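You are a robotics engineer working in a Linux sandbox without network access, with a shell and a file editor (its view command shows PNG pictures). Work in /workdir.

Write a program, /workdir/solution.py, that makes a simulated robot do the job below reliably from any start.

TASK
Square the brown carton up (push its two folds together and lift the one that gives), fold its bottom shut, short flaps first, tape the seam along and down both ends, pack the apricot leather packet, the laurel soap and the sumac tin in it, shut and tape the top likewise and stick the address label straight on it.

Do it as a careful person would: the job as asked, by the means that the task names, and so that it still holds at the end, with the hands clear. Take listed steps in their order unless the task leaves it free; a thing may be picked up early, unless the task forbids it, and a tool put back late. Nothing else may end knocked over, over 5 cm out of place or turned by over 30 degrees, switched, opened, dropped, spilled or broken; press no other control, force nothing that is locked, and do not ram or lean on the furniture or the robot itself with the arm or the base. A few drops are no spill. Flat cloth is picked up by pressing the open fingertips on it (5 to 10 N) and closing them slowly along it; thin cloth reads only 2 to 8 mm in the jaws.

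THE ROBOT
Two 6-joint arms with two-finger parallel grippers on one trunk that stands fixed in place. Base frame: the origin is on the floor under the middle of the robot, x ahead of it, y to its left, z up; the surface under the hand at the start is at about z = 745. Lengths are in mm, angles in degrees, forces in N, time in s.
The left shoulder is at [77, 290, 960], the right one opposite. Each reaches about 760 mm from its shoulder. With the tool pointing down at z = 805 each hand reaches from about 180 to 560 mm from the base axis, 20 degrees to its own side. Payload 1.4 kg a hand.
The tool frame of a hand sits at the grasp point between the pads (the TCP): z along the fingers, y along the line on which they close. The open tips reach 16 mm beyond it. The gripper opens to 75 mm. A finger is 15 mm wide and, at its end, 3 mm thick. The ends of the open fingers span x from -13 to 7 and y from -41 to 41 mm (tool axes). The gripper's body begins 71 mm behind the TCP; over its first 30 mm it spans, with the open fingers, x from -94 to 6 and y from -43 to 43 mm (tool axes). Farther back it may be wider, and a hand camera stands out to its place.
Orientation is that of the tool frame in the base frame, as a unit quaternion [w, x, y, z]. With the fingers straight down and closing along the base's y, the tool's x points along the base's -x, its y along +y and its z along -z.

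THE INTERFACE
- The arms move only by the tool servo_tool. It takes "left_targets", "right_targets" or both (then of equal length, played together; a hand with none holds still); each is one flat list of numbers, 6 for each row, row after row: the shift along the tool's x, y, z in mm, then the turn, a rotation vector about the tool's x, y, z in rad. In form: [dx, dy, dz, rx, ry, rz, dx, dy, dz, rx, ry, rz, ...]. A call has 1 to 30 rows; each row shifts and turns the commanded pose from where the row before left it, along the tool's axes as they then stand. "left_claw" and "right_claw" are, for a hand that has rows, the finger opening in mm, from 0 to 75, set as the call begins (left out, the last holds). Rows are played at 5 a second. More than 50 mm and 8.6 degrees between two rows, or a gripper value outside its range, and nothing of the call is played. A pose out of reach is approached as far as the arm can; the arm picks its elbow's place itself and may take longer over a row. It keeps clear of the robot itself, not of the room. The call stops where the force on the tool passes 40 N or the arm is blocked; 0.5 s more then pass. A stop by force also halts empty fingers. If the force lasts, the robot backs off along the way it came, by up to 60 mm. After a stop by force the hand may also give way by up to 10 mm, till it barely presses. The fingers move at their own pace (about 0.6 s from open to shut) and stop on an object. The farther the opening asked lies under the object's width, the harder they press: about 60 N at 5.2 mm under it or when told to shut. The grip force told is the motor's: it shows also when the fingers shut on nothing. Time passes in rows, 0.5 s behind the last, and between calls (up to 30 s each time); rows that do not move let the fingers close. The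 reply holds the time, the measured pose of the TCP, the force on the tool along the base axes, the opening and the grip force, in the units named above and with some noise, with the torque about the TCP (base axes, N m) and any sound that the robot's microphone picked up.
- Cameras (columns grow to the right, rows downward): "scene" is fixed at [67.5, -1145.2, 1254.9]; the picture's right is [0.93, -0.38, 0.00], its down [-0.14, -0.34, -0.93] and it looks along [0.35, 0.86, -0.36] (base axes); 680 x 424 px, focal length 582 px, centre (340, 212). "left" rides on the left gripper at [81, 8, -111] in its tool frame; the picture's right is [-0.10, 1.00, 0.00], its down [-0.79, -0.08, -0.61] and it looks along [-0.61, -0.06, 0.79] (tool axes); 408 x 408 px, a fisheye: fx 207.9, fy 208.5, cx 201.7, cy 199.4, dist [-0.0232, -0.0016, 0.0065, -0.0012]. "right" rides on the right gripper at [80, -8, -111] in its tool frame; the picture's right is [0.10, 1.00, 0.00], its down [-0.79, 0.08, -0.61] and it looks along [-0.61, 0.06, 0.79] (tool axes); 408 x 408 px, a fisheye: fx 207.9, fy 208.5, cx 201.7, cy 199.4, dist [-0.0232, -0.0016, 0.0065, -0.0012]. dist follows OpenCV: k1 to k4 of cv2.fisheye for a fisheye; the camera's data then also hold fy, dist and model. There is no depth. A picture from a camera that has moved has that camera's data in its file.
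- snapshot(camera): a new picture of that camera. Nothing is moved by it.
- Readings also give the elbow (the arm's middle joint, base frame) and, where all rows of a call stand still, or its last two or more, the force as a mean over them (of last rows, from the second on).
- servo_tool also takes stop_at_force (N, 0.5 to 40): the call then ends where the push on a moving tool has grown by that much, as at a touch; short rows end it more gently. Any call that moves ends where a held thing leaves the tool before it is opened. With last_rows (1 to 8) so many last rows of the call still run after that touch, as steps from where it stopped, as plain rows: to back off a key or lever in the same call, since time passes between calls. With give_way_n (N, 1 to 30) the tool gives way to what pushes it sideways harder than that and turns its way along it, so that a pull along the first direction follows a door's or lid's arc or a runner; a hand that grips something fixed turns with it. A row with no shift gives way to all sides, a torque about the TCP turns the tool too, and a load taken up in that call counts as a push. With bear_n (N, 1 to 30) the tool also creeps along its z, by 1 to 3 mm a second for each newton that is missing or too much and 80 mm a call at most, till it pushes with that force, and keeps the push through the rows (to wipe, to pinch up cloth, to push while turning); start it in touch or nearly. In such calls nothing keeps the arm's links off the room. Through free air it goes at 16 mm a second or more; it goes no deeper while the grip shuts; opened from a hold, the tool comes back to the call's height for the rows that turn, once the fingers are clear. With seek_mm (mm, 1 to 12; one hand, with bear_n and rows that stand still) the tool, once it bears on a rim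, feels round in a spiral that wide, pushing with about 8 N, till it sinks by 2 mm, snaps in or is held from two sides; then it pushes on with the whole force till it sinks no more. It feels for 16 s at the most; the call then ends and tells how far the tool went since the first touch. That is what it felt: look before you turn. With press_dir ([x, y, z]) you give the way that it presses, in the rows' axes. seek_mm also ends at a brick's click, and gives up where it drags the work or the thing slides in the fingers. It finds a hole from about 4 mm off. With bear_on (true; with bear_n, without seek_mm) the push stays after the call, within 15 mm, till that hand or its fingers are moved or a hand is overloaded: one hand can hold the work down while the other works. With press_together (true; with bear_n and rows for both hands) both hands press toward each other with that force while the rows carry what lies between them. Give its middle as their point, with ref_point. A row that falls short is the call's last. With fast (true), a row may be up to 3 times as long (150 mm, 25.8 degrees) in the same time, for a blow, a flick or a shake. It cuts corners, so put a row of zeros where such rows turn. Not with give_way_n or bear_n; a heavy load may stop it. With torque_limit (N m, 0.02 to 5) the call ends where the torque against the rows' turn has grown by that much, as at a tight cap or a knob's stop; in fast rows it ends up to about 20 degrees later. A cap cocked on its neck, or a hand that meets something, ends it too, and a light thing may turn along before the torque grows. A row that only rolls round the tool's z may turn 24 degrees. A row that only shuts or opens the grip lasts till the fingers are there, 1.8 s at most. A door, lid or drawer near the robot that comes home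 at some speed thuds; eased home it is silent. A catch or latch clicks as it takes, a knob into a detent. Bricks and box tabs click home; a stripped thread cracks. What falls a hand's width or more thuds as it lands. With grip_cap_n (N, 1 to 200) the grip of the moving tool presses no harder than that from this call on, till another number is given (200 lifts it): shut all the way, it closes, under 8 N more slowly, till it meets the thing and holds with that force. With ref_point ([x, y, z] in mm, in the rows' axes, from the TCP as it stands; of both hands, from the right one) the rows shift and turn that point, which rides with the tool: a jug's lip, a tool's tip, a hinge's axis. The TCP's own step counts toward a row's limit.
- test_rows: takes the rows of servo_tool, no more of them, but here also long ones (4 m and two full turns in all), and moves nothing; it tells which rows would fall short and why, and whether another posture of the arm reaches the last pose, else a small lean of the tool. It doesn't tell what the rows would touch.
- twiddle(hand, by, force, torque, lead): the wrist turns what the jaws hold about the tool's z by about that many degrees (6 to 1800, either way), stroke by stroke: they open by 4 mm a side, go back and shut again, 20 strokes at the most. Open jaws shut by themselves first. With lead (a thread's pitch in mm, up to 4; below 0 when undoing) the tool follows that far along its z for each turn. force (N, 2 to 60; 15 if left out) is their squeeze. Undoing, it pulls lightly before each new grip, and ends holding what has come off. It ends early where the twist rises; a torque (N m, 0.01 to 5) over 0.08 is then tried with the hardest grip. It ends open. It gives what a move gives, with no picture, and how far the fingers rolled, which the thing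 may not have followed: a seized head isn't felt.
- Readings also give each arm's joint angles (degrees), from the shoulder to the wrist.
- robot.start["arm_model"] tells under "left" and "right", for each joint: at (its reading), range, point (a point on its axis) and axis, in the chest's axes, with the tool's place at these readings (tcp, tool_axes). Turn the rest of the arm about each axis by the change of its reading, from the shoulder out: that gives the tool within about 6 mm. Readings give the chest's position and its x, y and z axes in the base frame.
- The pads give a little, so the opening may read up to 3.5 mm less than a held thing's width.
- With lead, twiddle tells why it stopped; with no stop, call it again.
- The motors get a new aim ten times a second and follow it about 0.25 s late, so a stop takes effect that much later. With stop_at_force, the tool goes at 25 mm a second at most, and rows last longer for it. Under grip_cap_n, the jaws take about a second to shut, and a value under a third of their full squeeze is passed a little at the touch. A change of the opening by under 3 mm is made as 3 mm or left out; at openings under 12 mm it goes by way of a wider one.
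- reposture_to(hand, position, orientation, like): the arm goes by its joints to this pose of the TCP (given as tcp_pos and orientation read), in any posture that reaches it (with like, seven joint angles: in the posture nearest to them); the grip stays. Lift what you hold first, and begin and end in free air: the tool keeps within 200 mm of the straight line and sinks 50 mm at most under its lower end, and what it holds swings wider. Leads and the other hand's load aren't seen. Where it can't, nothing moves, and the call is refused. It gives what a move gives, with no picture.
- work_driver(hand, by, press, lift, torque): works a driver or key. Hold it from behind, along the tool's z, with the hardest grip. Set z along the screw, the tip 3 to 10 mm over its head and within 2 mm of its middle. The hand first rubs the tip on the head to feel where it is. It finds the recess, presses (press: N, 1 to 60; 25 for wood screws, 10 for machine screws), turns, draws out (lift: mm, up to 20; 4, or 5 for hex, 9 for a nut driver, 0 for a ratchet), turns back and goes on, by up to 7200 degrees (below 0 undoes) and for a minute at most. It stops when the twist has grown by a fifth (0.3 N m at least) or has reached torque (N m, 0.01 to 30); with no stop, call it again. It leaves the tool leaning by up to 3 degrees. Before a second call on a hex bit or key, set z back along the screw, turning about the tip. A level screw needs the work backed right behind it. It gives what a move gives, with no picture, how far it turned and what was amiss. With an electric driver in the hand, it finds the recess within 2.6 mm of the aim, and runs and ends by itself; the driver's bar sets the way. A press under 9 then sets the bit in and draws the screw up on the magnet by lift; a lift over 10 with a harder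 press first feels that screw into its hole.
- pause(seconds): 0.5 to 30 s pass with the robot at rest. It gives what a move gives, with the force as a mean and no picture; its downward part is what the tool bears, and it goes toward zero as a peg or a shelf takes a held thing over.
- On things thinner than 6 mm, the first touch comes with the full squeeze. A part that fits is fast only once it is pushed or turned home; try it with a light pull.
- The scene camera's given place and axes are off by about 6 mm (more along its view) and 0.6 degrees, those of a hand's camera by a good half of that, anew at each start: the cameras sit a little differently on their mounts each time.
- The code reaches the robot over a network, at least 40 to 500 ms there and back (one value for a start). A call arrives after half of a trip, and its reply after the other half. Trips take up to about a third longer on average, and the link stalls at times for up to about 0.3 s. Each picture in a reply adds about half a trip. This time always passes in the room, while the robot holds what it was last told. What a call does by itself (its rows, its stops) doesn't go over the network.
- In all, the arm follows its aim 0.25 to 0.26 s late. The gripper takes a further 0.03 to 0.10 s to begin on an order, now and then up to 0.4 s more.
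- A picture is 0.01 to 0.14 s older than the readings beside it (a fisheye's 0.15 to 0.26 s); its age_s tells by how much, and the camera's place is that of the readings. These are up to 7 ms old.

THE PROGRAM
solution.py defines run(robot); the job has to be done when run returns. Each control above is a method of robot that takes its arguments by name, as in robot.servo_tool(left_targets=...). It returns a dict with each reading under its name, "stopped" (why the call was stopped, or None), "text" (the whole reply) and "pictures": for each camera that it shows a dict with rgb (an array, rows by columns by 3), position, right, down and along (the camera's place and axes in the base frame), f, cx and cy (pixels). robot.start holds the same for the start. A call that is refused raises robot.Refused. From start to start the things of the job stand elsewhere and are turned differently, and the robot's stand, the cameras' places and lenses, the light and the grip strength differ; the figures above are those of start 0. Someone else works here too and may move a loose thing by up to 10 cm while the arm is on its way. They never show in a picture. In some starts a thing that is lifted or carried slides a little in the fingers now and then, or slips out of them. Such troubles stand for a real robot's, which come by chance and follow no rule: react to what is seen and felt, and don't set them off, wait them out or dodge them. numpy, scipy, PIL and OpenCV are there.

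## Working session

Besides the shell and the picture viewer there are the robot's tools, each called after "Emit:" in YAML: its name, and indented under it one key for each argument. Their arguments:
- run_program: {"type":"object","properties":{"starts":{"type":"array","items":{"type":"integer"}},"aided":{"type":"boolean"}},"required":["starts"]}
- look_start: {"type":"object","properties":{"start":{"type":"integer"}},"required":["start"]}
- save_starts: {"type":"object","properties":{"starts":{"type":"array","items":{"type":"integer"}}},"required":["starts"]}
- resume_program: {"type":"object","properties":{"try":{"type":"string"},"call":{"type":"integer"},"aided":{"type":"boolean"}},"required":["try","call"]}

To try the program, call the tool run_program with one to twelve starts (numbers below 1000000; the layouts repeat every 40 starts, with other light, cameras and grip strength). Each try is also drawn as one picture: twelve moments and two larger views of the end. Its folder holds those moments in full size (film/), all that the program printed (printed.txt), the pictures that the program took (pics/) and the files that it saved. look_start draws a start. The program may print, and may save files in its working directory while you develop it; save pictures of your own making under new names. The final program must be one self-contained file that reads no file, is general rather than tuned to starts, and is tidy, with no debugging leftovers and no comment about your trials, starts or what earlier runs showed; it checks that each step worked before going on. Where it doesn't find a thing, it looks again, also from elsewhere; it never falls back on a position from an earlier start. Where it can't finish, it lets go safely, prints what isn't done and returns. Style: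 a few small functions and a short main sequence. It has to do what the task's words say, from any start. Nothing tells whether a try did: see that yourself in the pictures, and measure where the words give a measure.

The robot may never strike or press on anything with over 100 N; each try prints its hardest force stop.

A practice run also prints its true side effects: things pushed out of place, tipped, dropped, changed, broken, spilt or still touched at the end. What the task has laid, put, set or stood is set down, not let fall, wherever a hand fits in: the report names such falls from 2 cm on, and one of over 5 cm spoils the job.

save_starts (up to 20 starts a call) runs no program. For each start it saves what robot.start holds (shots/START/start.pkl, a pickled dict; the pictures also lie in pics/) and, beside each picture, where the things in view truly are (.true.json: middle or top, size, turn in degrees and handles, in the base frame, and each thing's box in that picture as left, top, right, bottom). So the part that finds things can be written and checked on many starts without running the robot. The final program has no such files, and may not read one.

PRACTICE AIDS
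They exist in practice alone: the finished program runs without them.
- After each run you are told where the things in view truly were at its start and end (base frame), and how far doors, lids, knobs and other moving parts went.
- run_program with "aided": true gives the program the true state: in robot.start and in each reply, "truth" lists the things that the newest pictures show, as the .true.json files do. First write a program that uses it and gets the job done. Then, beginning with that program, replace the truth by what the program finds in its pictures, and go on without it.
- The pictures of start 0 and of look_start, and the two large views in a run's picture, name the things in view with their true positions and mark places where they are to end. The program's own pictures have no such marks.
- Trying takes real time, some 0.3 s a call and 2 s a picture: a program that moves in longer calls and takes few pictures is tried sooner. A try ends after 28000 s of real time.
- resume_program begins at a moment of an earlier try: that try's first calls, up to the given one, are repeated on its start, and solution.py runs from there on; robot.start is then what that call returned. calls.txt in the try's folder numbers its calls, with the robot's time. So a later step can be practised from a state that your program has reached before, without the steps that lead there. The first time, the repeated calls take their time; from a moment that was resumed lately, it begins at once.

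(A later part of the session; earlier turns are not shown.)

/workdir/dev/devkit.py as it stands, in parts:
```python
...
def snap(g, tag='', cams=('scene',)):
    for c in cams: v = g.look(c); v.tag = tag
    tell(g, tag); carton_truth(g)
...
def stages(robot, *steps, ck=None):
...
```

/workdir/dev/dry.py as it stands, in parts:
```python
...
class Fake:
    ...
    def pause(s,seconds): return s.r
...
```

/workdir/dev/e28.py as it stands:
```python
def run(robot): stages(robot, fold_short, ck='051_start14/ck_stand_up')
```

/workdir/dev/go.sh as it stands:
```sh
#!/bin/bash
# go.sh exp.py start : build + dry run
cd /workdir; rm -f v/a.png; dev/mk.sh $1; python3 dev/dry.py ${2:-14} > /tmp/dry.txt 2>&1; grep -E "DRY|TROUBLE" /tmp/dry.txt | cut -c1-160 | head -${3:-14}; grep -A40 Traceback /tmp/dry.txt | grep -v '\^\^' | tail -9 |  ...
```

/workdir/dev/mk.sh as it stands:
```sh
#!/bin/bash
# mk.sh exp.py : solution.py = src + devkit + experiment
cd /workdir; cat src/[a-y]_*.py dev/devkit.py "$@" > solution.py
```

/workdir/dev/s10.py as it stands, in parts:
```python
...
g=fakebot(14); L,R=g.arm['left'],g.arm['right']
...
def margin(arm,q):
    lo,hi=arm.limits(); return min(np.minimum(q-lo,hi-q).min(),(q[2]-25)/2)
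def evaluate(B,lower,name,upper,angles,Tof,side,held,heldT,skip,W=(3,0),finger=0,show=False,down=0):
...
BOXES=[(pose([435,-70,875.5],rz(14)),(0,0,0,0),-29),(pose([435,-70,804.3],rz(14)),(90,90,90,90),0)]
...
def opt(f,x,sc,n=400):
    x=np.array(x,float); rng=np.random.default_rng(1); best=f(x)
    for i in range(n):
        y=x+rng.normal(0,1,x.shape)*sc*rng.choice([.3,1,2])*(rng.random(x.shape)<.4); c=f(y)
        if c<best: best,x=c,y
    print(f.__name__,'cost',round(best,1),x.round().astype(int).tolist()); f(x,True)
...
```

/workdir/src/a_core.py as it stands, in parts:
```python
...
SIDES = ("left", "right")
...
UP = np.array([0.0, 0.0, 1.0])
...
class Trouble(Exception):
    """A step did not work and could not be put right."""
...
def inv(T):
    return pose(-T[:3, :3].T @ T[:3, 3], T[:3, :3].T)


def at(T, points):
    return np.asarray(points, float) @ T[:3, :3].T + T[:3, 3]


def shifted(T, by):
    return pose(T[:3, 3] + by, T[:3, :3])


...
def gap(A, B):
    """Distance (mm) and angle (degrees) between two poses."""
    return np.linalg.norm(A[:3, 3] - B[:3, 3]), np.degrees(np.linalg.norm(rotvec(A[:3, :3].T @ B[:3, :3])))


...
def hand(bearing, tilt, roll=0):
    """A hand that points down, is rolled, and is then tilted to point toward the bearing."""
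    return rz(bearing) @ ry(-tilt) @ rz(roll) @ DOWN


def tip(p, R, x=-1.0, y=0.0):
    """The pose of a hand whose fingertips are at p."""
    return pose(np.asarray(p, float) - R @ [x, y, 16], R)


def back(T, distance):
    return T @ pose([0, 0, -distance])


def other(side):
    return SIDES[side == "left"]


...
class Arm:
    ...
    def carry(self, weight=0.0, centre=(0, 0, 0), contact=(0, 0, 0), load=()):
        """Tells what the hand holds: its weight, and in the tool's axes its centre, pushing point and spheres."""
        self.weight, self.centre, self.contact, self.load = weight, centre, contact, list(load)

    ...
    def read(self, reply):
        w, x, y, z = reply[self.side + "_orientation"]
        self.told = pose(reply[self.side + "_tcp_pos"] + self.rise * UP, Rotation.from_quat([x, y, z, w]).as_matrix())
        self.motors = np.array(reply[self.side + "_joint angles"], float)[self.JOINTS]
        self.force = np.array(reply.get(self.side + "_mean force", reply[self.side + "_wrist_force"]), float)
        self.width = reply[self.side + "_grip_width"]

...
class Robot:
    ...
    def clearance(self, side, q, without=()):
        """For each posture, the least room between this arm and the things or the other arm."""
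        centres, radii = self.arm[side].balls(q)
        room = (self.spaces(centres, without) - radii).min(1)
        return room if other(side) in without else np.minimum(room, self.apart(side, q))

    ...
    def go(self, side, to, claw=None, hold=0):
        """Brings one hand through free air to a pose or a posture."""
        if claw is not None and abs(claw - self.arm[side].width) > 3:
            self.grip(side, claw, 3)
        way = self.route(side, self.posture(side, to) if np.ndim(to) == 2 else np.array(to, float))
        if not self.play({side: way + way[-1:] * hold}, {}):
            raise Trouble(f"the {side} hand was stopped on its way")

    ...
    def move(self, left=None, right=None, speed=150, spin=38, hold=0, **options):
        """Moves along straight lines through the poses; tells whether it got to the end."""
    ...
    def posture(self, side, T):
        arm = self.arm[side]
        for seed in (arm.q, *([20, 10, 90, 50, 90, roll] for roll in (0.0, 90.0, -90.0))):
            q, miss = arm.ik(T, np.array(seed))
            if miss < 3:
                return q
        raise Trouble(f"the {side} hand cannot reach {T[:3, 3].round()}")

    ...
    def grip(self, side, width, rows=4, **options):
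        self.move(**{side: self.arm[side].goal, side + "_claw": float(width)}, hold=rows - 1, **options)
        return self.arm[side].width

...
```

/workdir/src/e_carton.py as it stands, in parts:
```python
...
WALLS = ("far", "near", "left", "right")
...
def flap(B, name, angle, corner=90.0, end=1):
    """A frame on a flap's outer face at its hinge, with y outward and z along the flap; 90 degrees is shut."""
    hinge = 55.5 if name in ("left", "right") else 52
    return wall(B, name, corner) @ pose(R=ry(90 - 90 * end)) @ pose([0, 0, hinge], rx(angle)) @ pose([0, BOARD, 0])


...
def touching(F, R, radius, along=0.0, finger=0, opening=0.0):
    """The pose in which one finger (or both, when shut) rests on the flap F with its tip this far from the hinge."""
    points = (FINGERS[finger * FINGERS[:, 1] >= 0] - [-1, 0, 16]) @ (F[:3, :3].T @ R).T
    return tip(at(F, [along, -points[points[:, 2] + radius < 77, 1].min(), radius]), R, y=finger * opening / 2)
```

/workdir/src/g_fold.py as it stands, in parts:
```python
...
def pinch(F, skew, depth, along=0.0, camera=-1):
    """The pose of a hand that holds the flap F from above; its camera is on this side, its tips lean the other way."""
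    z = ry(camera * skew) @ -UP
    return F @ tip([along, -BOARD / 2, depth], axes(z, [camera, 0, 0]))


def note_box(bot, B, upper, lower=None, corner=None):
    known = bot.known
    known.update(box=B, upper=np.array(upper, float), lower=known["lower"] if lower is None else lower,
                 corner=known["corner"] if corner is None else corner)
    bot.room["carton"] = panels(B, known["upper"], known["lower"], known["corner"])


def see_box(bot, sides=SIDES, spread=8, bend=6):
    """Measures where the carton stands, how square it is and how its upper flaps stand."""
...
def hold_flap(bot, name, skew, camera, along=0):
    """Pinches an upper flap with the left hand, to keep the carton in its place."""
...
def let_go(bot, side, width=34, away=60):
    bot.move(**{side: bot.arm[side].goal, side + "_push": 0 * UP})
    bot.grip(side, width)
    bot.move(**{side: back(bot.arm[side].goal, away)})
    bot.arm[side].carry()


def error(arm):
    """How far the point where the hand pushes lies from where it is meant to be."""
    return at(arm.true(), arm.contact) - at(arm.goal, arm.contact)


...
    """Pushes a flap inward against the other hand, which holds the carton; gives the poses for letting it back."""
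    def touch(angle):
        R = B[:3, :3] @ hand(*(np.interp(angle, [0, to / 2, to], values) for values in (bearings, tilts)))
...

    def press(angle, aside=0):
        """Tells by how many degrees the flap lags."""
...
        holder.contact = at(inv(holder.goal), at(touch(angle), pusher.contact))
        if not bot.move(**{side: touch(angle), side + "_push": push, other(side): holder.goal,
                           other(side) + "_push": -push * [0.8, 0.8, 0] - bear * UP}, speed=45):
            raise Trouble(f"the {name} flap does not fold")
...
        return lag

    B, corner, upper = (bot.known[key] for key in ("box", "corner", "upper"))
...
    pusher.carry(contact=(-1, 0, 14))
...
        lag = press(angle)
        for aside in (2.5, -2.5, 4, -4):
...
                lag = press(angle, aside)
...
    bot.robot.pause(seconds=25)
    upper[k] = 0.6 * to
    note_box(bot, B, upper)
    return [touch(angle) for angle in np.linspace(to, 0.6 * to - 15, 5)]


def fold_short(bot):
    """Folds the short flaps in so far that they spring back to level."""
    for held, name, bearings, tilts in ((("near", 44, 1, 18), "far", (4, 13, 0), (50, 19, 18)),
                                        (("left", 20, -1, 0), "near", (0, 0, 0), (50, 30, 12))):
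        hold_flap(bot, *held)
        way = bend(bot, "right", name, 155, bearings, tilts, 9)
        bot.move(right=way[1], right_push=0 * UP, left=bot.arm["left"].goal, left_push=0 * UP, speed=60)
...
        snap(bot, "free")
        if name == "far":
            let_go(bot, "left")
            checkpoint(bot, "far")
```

View /workdir/v/a.png

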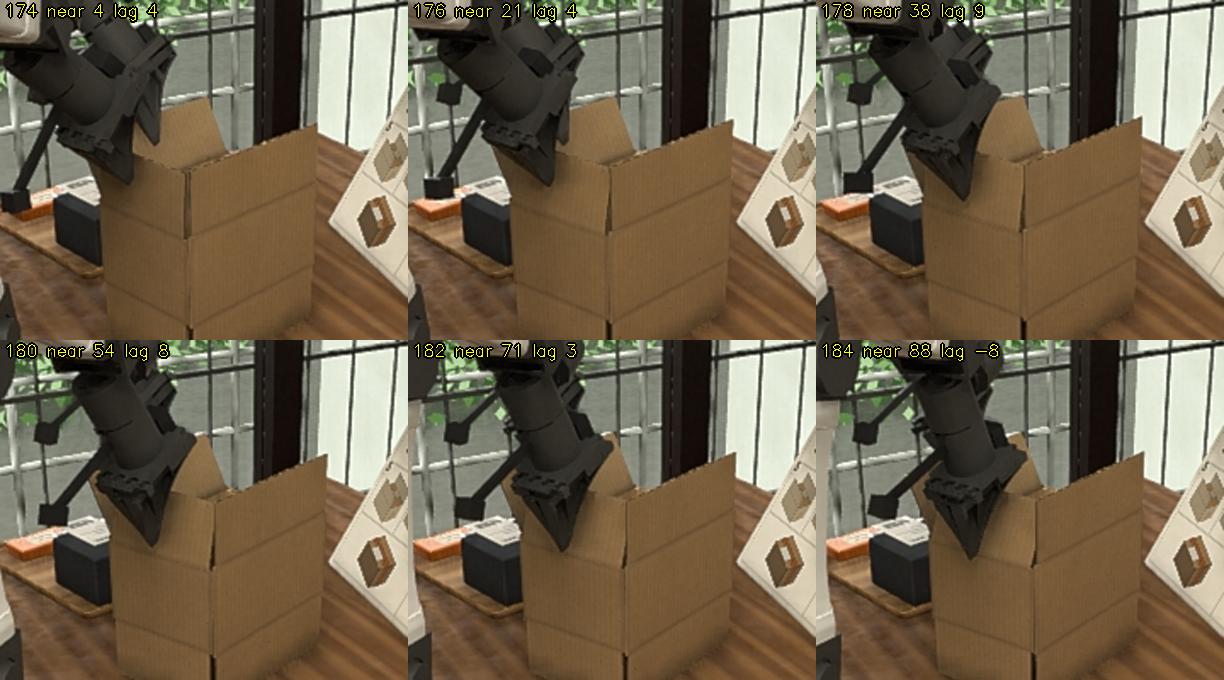

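```bash
cd /workdir
python3 - <<'EOF'
s=open('src/g_fold.py').read()
a=s.index('def bend('); b=s.index('def fold_short')
s=s[:a]+'''def bend(bot, side, name, to, bearings, tilts, along=0, bear=0, play=0):
    """Pushes a flap inward against the other hand, which holds the carton; gives the poses for letting it back."""
    def touch(angle):
        R = B[:3, :3] @ hand(*(np.interp(angle, [0, to / 2, to], values) for values in (bearings, tilts)))
        slack = play * np.clip((100 - angle) / 20, -1, 1) * np.clip(angle / 15, 0, 1) * B[:3, 0]
        return shifted(touching(flap(B, name, angle, corner), R, 56, along), give + slack)

    def press(angle, aside=0):
        """Tells by how many degrees the flap lags."""
        F, force = flap(B, name, angle, corner), np.interp(angle - upper[k], [0, 22, 90, 155], [0, 4.6, 4.6, 3.6])
        push = F[:3, :3] @ [aside, -force * (1 if k < 2 else 1.5) - more, -np.interp(angle, [0, 15, 45], [0, 1.5, 0])]
        holder.contact = at(inv(holder.goal), at(touch(angle), pusher.contact))
        if not bot.move(**{side: touch(angle), side + "_push": push, other(side): holder.goal,
                           other(side) + "_push": -push * [0.8, 0.8, 0] - bear * UP}, speed=45):
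            raise Trouble(f"the {name} flap does not fold")
        moved_by = error(holder) * [1, 1, 0] - give
        give[:] += 0.7 * moved_by
        lag = (error(pusher) - moved_by) @ F[:3, 1]
        snap(bot, f"{name} {angle:.0f} lag {lag:.0f} {more:.1f}")
        return lag

    B, corner, upper = (bot.known[key] for key in ("box", "corner", "upper"))
    pusher, holder, k, more, give = bot.arm[side], bot.arm[other(side)], WALLS.index(name), 0, np.zeros(3)
    pusher.carry(contact=(-1, 0, 14))
    bot.go(side, back(touch(upper[k] - 12), 30), 0)
    bot.move(**{side: touch(upper[k] - 12)}, speed=60)
    for angle in [*np.linspace(upper[k] + 10, to, int((to - upper[k]) / 14)), to]:
        lag = press(angle)
        for aside in (2.5, -2.5, 4, -4):
            if k < 2 and 93 < angle < 125 and lag > 9:
                lag = press(angle, aside)
        more = np.clip(more + 0.08 * lag, -1.5, 2)
    bot.robot.pause(seconds=25)
    upper[k] = 0.6 * to
    note_box(bot, B, upper)
    return [touch(angle) for angle in np.linspace(to, 0.6 * to - 15, 5)]


'''+s[b:]
open('src/g_fold.py','w').write(s)
EOF
cat > dev/e30.py <<'EOF'
def near(bot):
    hold_flap(bot, "left", 20, -1, 0)
    way = bend(bot, "right", "near", 158, (0, 0, 0), (10, 10, 12), 9, play=4)
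    bot.move(right=way[1], right_push=0 * UP, left=bot.arm["left"].goal, left_push=0 * UP, speed=60)
    bot.move(right=way[2:] + [shifted(way[-1], 25 * UP)], speed=80)
    snap(bot, "free")
def run(robot): stages(robot, near, ck='056_start14/ck_far')
EOF
dev/go.sh dev/e30.py 14 20
```

```text
DRY: call 167 short right [ 438.3  -48.8 1086.9] [34.5 39.4 25.8 85.5 93.   2.6] 13
built
```

Emit:
resume_program:
  try: "056_start14"
  call: 165
  aided: true

```text
start 14: the program ran to its end; ended at 421 s after 33 calls; force stops 0; side effects: parcel back bottom is still touched; picture: runs/057_start14/film.png
truly, at the start (base frame, mm): apricot leather packet middle [402.0, 390.0, 760.0], turned -170.0 degrees; brown carton inside top [446.0, -24.0, 823.0], turned -90.0 degrees; laurel soap middle [360.0, -362.0, 766.0], turned -90.0 degrees; sumac tin middle [460.0, -366.0, 763.0], turned -94.0 degrees; address label middle [427.0, 255.0, 825.0], turned -170.0 degrees; brown carton back bottom flap middle [402.0, -174.0, 756.0], turned to 0.0 degrees (shut 90.0, open 0.0); brown carton right bottom flap middle [406.0, -209.0, 749.0], turned to -0.0 degrees (shut 90.0, open 0.0); brown carton left bottom flap middle [406.0, 11.0, 753.0], turned to 0.0 degrees (shut 90.0, open 0.0); label feeder middle [433.0, 222.0, 787.0], turned -170.0 degrees; brown carton front bottom flap middle [402.0, -24.0, 747.0], turned to 0.0 degrees (shut 90.0, open 0.0); brown carton back wall middle [496.0, -173.0, 756.0], turned to 178.0 degrees (shut 90.0, open 0.0); brown carton right wall middle [496.0, -209.0, 749.0], turned to 2.0 degrees (shut 90.0, open 0.0); brown carton left wall middle [495.0, 12.0, 753.0], turned to 2.0 degrees (shut 90.0, open 0.0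); label tray middle [420.0, 297.0, 751.0], turned -170.0 degrees; brown carton back top flap middle [590.0, -173.0, 756.0], turned to 0.0 degrees (shut 90.0, open 0.0); brown carton right top flap middle [586.0, -208.0, 749.0], turned to -0.0 degrees (shut 90.0, open 0.0)
truly, at the end (base frame, mm): brown carton middle [463.0, -140.0, 876.0], turned 15.0 degrees; apricot leather packet middle [402.0, 391.0, 760.0], turned -169.0 degrees; brown carton inside top [443.0, -66.0, 926.0], turned 15.0 degrees; laurel soap middle [360.0, -362.0, 766.0], turned -90.0 degrees; sumac tin middle [460.0, -366.0, 763.0], turned -94.0 degrees; address label middle [427.0, 255.0, 825.0], turned -169.0 degrees; brown carton back bottom flap middle [424.0, 28.0, 966.0], turned to -28.4 degrees (shut 90.0, open 0.0); brown carton left bottom flap middle [375.0, -86.0, 926.0], turned to 93.6 degrees (shut 90.0, open 0.0); brown carton front bottom flap middle [463.0, -140.0, 970.0], turned to 0.1 degrees (shut 90.0, open 0.0); brown carton back wall middle [429.0, 10.0, 876.0], turned to 92.6 degrees (shut 90.0, open 0.0); brown carton left wall middle [338.0, -94.0, 876.0], turned to 87.4 degrees (shut 90.0, open 0.0); brown carton right bottom flap middle [517.0, -44.0, 928.0], turned to 90.2 degrees (shut 90.0, open 0.0); brown carton right wall middle [554.0, -35.0, 876.0], turned to 87.4 degrees (shut 90.0, open 0.0); brown carton back top flap middle [429.0, 10.0, 783.0], turned to 0.0 degrees (shut 90.0, open 0.0); brown carton left top flap middle [338.0, -94.0, 787.0], turned to -0.0 degrees (shut 90.0, open 0.0); brown carton front top flap middle [463.0, -139.0, 783.0], turned to 1.1 degrees (shut 90.0, open 0.0)
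truly, parts that move: brown carton back bottom flap turns from 90 (shut) to 0 (open) degrees: 0 at the start, -29.6 to 0 on the way, -28.4 at the end; brown carton right bottom flap turns from 90 (shut) to 0 (open) degrees: -0 at the start, -0 to 159.5 on the way, 90.2 at the end; brown carton left bottom flap turns from 90 (shut) to 0 (open) degrees: 0 at the start, 0 to 153.8 on the way, 93.6 at the end; brown carton front bottom flap turns from 90 (shut) to 0 (open) degrees: 0 at the start, 0 to 0.1 on the way, 0.1 at the end; brown carton back wall turns from 90 (shut) to 0 (open) degrees: 178 at the start, 87.6 to 178 on the way, 92.6 at the end; brown carton right wall turns from 90 (shut) to 0 (open) degrees: 2 at the start, 2 to 92.4 on the way, 87.4 at the end; brown carton left wall turns from 90 (shut) to 0 (open) degrees: 2 at the start, 2 to 92.4 on the way, 87.4 at the end; brown carton back top flap turns from 90 (shut) to 0 (open) degrees: 0 at the start, -0.2 to 1.3 on the way, 0 at the end
174 near 14 lag 6 0.0 l [335. -88. 991.] e[ 3. -1.  2.] a1 P[-1.7 -0.  -0.2] w3 r [327. -90. 984.] e[-4. -3. -5.] a2 P[ 2.1  0.6 -0.1] w0
      soap[ 360 -362  766]y-90t0 B88 Bb-28 Bt0 C[ 478 -134  876]y16t90 Fb0 L92 Lb11 Lt-0 R92 Rb90 Rt0 acket[402 391 760]y-169t0 c tin[ 460 -366  763]y-94t0 label[427 255 825]y-169t0
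176 near 30 lag -2 0.5 l [358. -85. 987.] e[ 5. -1.  2.] a1 P[-3.8  0.2  0.3] w3 r [355. -83. 980.] e[ 1.  1. -6.] a1 P[ 4.   0.7 -2.6] w0
     C[ 481 -133  876]y17t90 Ft1 Lb31
178 near 46 lag -3 0.3 l [375. -82. 978.] e[ 5. -1.  2.] a1 P[-3.3  0.2  0.4] w3 r [369. -81. 970.] e[-1.  1. -5.] a1 P[ 3.2  0.4 -1.2] w0
     Lb48
180 near 62 lag -0 0.1 l [388. -80. 965.] e[ 6. -1.  2.] a1 P[-2.4  0.5  0.4] w3 r [377. -78. 960.] e[-5.  1. -3.] a2 P[ 2.9  0.1 -3.9] w0
     Lb61
182 near 78 lag -4 0.1 l [395. -78. 950.] e[ 6. -1.  2.] a1 P[-1.5  0.6  0.4] w3 r [383. -75. 943.] e[-7.  2. -5.] a2 P[ 1.7 -0.5 -2.7] w0
     Lb80
184 near 94 lag -1 -0.2 l [396. -78. 935.] e[ 7. -1.  2.] a1 P[-0.5  0.6  0.2] w3 r [384. -75. 933.] e[-5.  3. -0.] a2 P[ 0.5 -0.7 -4.2] w0
     Lb93
186 near 110 lag -1 -0.2 l [393. -79. 921.] e[ 8. -0.  2.] a2 P[0.3 1.  0.6] w3 r [381. -75. 920.] e[-5.  3.  1.] a2 P[-0.6 -0.8 -4.8] w0
     C[ 481 -134  877]y17t90 Lb110
188 near 126 lag -5 -0.3 l [389. -79. 907.] e[9. 0. 1.] a2 P[ 1.1  0.4 -0.3] w3 r [374. -78. 905.] e[-6.  2. -1.] a2 P[-1.5 -1.  -2.6] w0
     B93 C[ 468 -138  877]y16t90 L87 Lb128 R87
190 near 142 lag -3 -0.7 l [381. -81. 895.] e[ 8. -0.  2.] a2 P[1.3 0.7 0.1] w3 r [368. -81. 893.] e[-4. -0. -0.] a1 P[-1.9 -0.6 -2.2] w0
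     C[ 467 -138  877]y16t90 Lb141
192 near 158 lag -2 -1.0 l [370. -84. 885.] e[ 9. -1.  1.] a2 P[1.3 0.7 0.1] w3 r [359. -83. 885.] e[-2.  1.  1.] a1 P[-2.  -0.5 -2. ] w0
     C[ 467 -139  877]y16t90 Lb154
194 near 158 lag -2 -1.1 l [370. -84. 885.] e[ 9. -1.  1.] a2 P[1.2 0.7 0.1] w3 r [359. -82. 884.] e[-2.  1.  0.] a1 P[-1.9 -0.7 -1.3] w0
198 free l [366. -86. 885.] e[ 5. -2.  1.] a1 P[-0.3  0.7  0.7] w3 r [394. -78. 970.] e[ 0. -1. -1.] a0 P[-0.5 -0.1  1.8] w0
     C[ 463 -140  876]y15t90 Lb94
checkpoint near at call 198
198  l [366. -86. 885.] e[ 5. -2.  1.] a1 P[-0.3  0.7  0.7] w3 r [394. -78. 970.] e[ 0. -1. -1.] a0 P[-0.5 -0.1  1.8] w0
```

```bash
cd /workdir
cd dev; cat > s12.py <<'EOF'
from s10 import *
def show(side,T,tag):
    try: q=g.posture(side,T); print(tag,q.round().astype(int),round(margin(g.arm[side],q)),round(g.clearance(side,q,SIDES)[0]))
    except Trouble: print(tag,None)
for B,lo,b in BOXES:
    g.room['c']=[]; R.width=70
    for t in (35,45,55,65): show('right',tip(at(B,[0,-80,44]),B[:3,:3]@hand(90,t)),f'back {t}')
    L.width=0
    for t in (5,15,25):
        for a in (b-12,30,90): show('left',touching(flap(B,'left',a),B[:3,:3]@hand(-90,t),56),f'left {t} {a}')
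def right(x,show=False):
    def T(B):
        return lambda a: touching(flap(B,'right',a),B[:3,:3]@hand(*[np.interp(a,[0,45,90],x[k:9:3]) for k in range(3)]),56,x[9])
    c=sum(evaluate(B,lo,'right',[95,95,b,0],(-12,10,30,50,70,90),T(B),'right','left',pinch(flap(B,'left',b),20,41,0),(6,2),(3,0),0,show) for B,lo,b in BOXES)
    Rm=hand(*x[:3]); n=Rm@[-.707,0,.707]
    if show: print('normal',n.round(2))
    return c+abs(x[9])*.2+abs(n[0])*30+max(0,n[2]+.4)*60+np.abs(np.diff(x[:9].reshape(3,3),axis=0)).sum()*.05
opt(right,[25,22,65,48,36,33,60,45,10,0],[8,5,8]*3+[4],500)
EOF
timeout 560 python3 s12.py
```

```text
back 35 [ 12  35  71  76  55 -93] 10 119
back 45 [  8  37  71  78  45 -99] 7 116
back 55 [   4   41   69   83   36 -107] 2 112
back 65 None
left 5 -41 [ 32  27  85  64  87 -44] 21 126
left 5 30 None
left 5 90 None
left 15 -41 [ 31  23  85  61  79 -44] 24 129
left 15 30 None
left 15 90 None
left 25 -41 [ 30  19  87  56  72 -43] 30 132
left 25 30 [ 39  38  50  72  75 -35] 12 115
left 25 90 [ 41  44  51  64  76 -32] 13 108
back 35 [ 12  37  83  61  55 -93] 23 102
back 45 [  8  40  82  64  45 -99] 17 102
back 55 [   4   45   79   70   36 -107] 9 86
back 65 None
left 5 -12 [ 38  40  62  73  87 -38] 12 112
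left 5 30 None
left 5 90 None
left 15 -12 [ 36  33  74  62  81 -39] 24 121
left 15 30 [ 41  46  51  71  81 -34] 13 105
left 15 90 [ 43  56  45  67  82 -32] 10 92
left 25 -12 [ 34  26  85  50  74 -39] 30 127
left 25 30 [ 39  36  70  54  75 -35] 23 118
left 25 90 [ 41  44  67  48  76 -32] 21 108
right cost -27.5 [47, 32, 62, 57, 54, 62, 58, 54, 61, 0]
    [(57, 37), (58, 150, 9), (56, 113, 12), (53, 86, 12), (50, 96, 12), (62, 108, 15), (49, 108, 16)]
    [(57, 21), (58, 85, 9), (56, 47, 12), (53, 31, 12), (50, 49, 12), (62, 52, 15), (49, 51, 16)]
normal [-0.   0.9 -0.4]
```

```bash
cd /workdir; python3 - <<'EOF'
s=open('src/g_fold.py').read()
a=s.index('def bend(')
s=s[:a]+'''def bend(bot, side, name, turns, play=0):
    """Pushes a flap inward while the other hand holds the carton, keeps it there till it has set, and lets it back.

    The turns are the hand's bearing, tilt and roll at the start, half way and at the end. A short flap is pushed with
    shut fingers and folded far enough to spring back to level; a long one is pushed with one finger's pad.
    """
    def touch(angle):
        R = B[:3, :3] @ hand(*(np.interp(angle, [0, to / 2, to], values) for values in zip(*turns)))
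        slack = play * np.clip((100 - angle) / 20, -1, 1) * np.clip(angle / 15, 0, 1) * B[:3, 0]
        return shifted(touching(flap(B, name, angle, corner), R, 56, 9 * short, finger, opening), give + slack)

    def press(angle, aside=0):
        """Tells by how many degrees the flap lags."""
        F, force = flap(B, name, angle, corner), np.interp(angle - upper[k], [0, 22, 90, 155], [0, 4.6, 4.6, 3.6])
        down = np.interp(angle, [-10, 15, 50], [0, 1.5 if short else 3, 0])
        push = F[:3, :3] @ [aside, -force * (1 if short else 1.5) - more, -down]
        if holder.width < 10:
            holder.contact = at(inv(holder.goal), at(touch(angle), pusher.contact))
        if not bot.move(**{side: touch(angle), side + "_push": push, other(side): holder.goal,
                           other(side) + "_push": -push * [0.8, 0.8, 0]}, speed=45):
            raise Trouble(f"the {name} flap does not fold")
        moved_by = error(holder) * [1, 1, 0] - give
        give[:] += 0.7 * moved_by
        lag = (error(pusher) - moved_by) @ F[:3, 1]
        snap(bot, f"{name} {angle:.0f} lag {lag:.0f} {more:.1f}")
        return lag

    B, corner, upper = (bot.known[key] for key in ("box", "corner", "upper"))
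    pusher, holder, k, more, give = bot.arm[side], bot.arm[other(side)], WALLS.index(name), 0, np.zeros(3)
    short, to, opening, finger = (True, 158, 0, 0) if k < 2 else (False, 90, 28, 1 if side == "left" else -1)
    pusher.carry(contact=(-1, finger * opening / 2, 14))
    if pusher.width < 10 and gap(pusher.goal, touch(upper[k]))[0] < 40:
        bot.grip(side, opening)
    else:
        bot.go(side, back(touch(upper[k] - 10), 35), opening)
    bot.move(**{side: touch(upper[k] - 10)}, speed=60)
    for angle in [*np.linspace(upper[k] + 10, to, int((to - upper[k]) / 14)), to]:
        lag = press(angle)
        for aside in (2.5, -2.5, 4, -4):
            if 93 < angle < 125 and lag > 9:
                lag = press(angle, aside)
        more = np.clip(more + 0.08 * lag, -1.5, 2)
    bot.robot.pause(seconds=25)
    upper[k] = 0.6 * to
    note_box(bot, B, upper)
    way = [touch(angle) for angle in np.linspace(to, 0.6 * to - 12, 5)]
    bot.move(**{side: way[1], other(side): holder.goal}, left_push=0 * UP, right_push=0 * UP, speed=60)
    bot.move(**{side: way[2:] + [shifted(way[-1], 25 * UP)]}, speed=80)
    pusher.carry()
    snap(bot, "free")


def fold_short(bot):
    hold_flap(bot, "near", 44, 1, 18)
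    bend(bot, "right", "far", [(4, 50, 0), (13, 19, 0), (0, 18, 0)])
    let_go(bot, "left")
    hold_flap(bot, "left", 20, -1)
    bend(bot, "right", "near", [(0, 10, 0)] * 3, play=4)


def fold_long(bot):
    bend(bot, "right", "right", [(45, 32, -42)] * 3)
    B = bot.known["box"]
    stop = tip(at(B, [0, -85, 43]), B[:3, :3] @ hand(90, 37))
    bot.arm["right"].carry(contact=(-8, 0, 8))
    bot.go("right", shifted(stop, -25 * B[:3, 1]), 70)
    bot.move(right=stop, speed=50)
    bend(bot, "left", "left", [(-45, 30, 42)] * 3)
    bot.move(right=shifted(stop, -25 * B[:3, 1]))
    bot.arm["right"].carry()
    print(see_box(bot), bot.known["upper"], bot.known["corner"])
'''
open('src/g_fold.py','w').write(s)
EOF
echo "def run(robot): stages(robot, fold_long, ck='057_start14/ck_near')" > dev/e28.py; dev/go.sh dev/e28.py 14 20; grep -E "^[0-9]+ (left|right)" /tmp/dry.txt | cut -c1-130 | head -30
```

```text
built
204 right 9 lag 1 0.0 l [ 450. -140.  992.] e[ 1. -0.  0.] a0 P[ 0.  -0.2  0.2] w3 r [ 449. -139.  999.] e[-0.  0.  7.] a0 P[ 1.  
206 right 25 lag 3 0.1 l [ 446. -125.  988.] e[ 1. -0.  0.] a0 P[ 0.1 -0.2  0.2] w3 r [ 446. -125.  996.] e[-0.  0.  7.] a0 P[ 1. 
208 right 41 lag 5 0.3 l [ 443. -112.  981.] e[ 1. -0.  0.] a0 P[ 0.1 -0.2  0.2] w3 r [ 442. -112.  988.] e[-0.  0.  7.] a0 P[ 1. 
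210 right 58 lag 4 0.6 l [ 440. -101.  971.] e[ 0. -0.  0.] a0 P[ 0.1 -0.3  0.1] w3 r [ 440. -101.  975.] e[-0.  0.  5.] a0 P[ 0.9
212 right 74 lag 1 1.0 l [438. -94. 958.] e[0. 0. 0.] a0 P[ 0.2 -0.3  0.1] w3 r [437. -94. 958.] e[-0.  0.  1.] a1 P[ 0.7  0.7 -1.
214 right 90 lag 1 1.1 l [437. -90. 943.] e[0. 0. 0.] a0 P[ 0.2 -0.4 -0. ] w3 r [436. -90. 944.] e[-0.  0.  1.] a1 P[ 0.7  0.6 -1.
216 right 90 lag 2 1.2 l [437. -90. 943.] e[0. 0. 0.] a0 P[ 0.2 -0.4 -0. ] w3 r [436. -90. 944.] e[-0.  0.  2.] a1 P[ 0.7  0.7 -1.
228 left -18 lag -3 0.0 l [415.  25. 991.] e[ 0. -0.  4.] a0 P[ 1.6 -1.4 -3.3] w28 r [ 456. -150.  940.] e[-0.  2.  8.] a0 P[ 0.5 
230 left -2 lag -1 -0.2 l [419.  11. 995.] e[ 0. -0.  4.] a0 P[ 1.6 -1.5 -3.3] w28 r [ 456. -150.  940.] e[-0.  2.  8.] a0 P[ 0.5 
232 left 13 lag 0 -0.3 l [422.  -3. 995.] e[ 0. -0.  4.] a0 P[ 1.6 -1.5 -3.2] w28 r [ 456. -150.  940.] e[-0.  2.  8.] a0 P[ 0.5  
234 left 28 lag 1 -0.3 l [426. -16. 991.] e[ 0. -0.  3.] a0 P[ 1.6 -1.5 -3.2] w28 r [ 456. -150.  940.] e[-0.  2.  8.] a0 P[ 0.5  
236 left 44 lag 1 -0.2 l [430. -30. 984.] e[ 2. -2.  4.] a0 P[ 1.3 -1.2 -3. ] w28 r [ 456. -150.  940.] e[-0.  2.  8.] a0 P[ 0.5  
238 left 59 lag 2 -0.1 l [433. -40. 973.] e[ 2. -2.  4.] a0 P[ 1.3 -1.2 -2.9] w28 r [ 456. -150.  940.] e[-0.  2.  8.] a0 P[ 0.5  
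240 left 75 lag 1 0.1 l [433. -45. 957.] e[-0. -0.  1.] a0 P[ 0.9 -0.9 -1.7] w28 r [ 456. -150.  940.] e[-0.  2.  8.] a0 P[ 0.5  0
242 left 90 lag 1 0.2 l [434. -48. 943.] e[-0. -0.  1.] a0 P[ 0.9 -0.8 -1.6] w28 r [ 456. -150.  940.] e[-0.  2.  8.] a0 P[ 0.5  0
244 left 90 lag 1 0.2 l [434. -48. 943.] e[-0. -0.  1.] a0 P[ 0.9 -0.8 -1.6] w28 r [ 456. -150.  940.] e[-0.  2.  8.] a0 P[ 0.5  0
```

```bash
cd /workdir; ls; ls src dev | head -100; wc -l src/*.py
```

```text
dev
pics
runs
shots
solution.py
src
start0
v
dev:
ba0.py
ba1.py
ba2.py
ba3.py
ba4.py
ba5.py
ba6.py
base.py
cam.py
devkit.py
dry.py
e1.py
e10.py
e11.py
e12.py
e13.py
e14.py
e15.py
e16.py
e17.py
e18.py
e19.py
e2.py
e20.py
e21.py
e22.py
e23.py
e24.py
e25.py
e26.py
e27.py
e28.py
e29.py
e3.py
e30.py
e4.py
e5.py
e6.py
e7.py
e8.py
e9.py
fit0.py
fit1.py
fit2.py
fr.py
gen1.py
go.sh
k.py
k1.py
kin.py
kp.py
ly.py
mk.sh
ov.py
ov2.py
rig0.py
s1.py
s10.py
s11.py
s12.py
s2.py
s3.py
s4.py
s5.py
s6.py
s7.py
s8.py
s9.py
t1.py
t10.py
t11.py
t2.py
t3.py
t4.py
t5.py
t6.py
t7.py
t8.py
t9.py
tri.py
tri2.py
util.py

src:
a_core.py
c_vision.py
d_survey.py
e_carton.py
f_square.py
g_fold.py
  574 src/a_core.py
  178 src/c_vision.py
   70 src/d_survey.py
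   44 src/e_carton.py
  161 src/f_square.py
  149 src/g_fold.py
 1176 total
```

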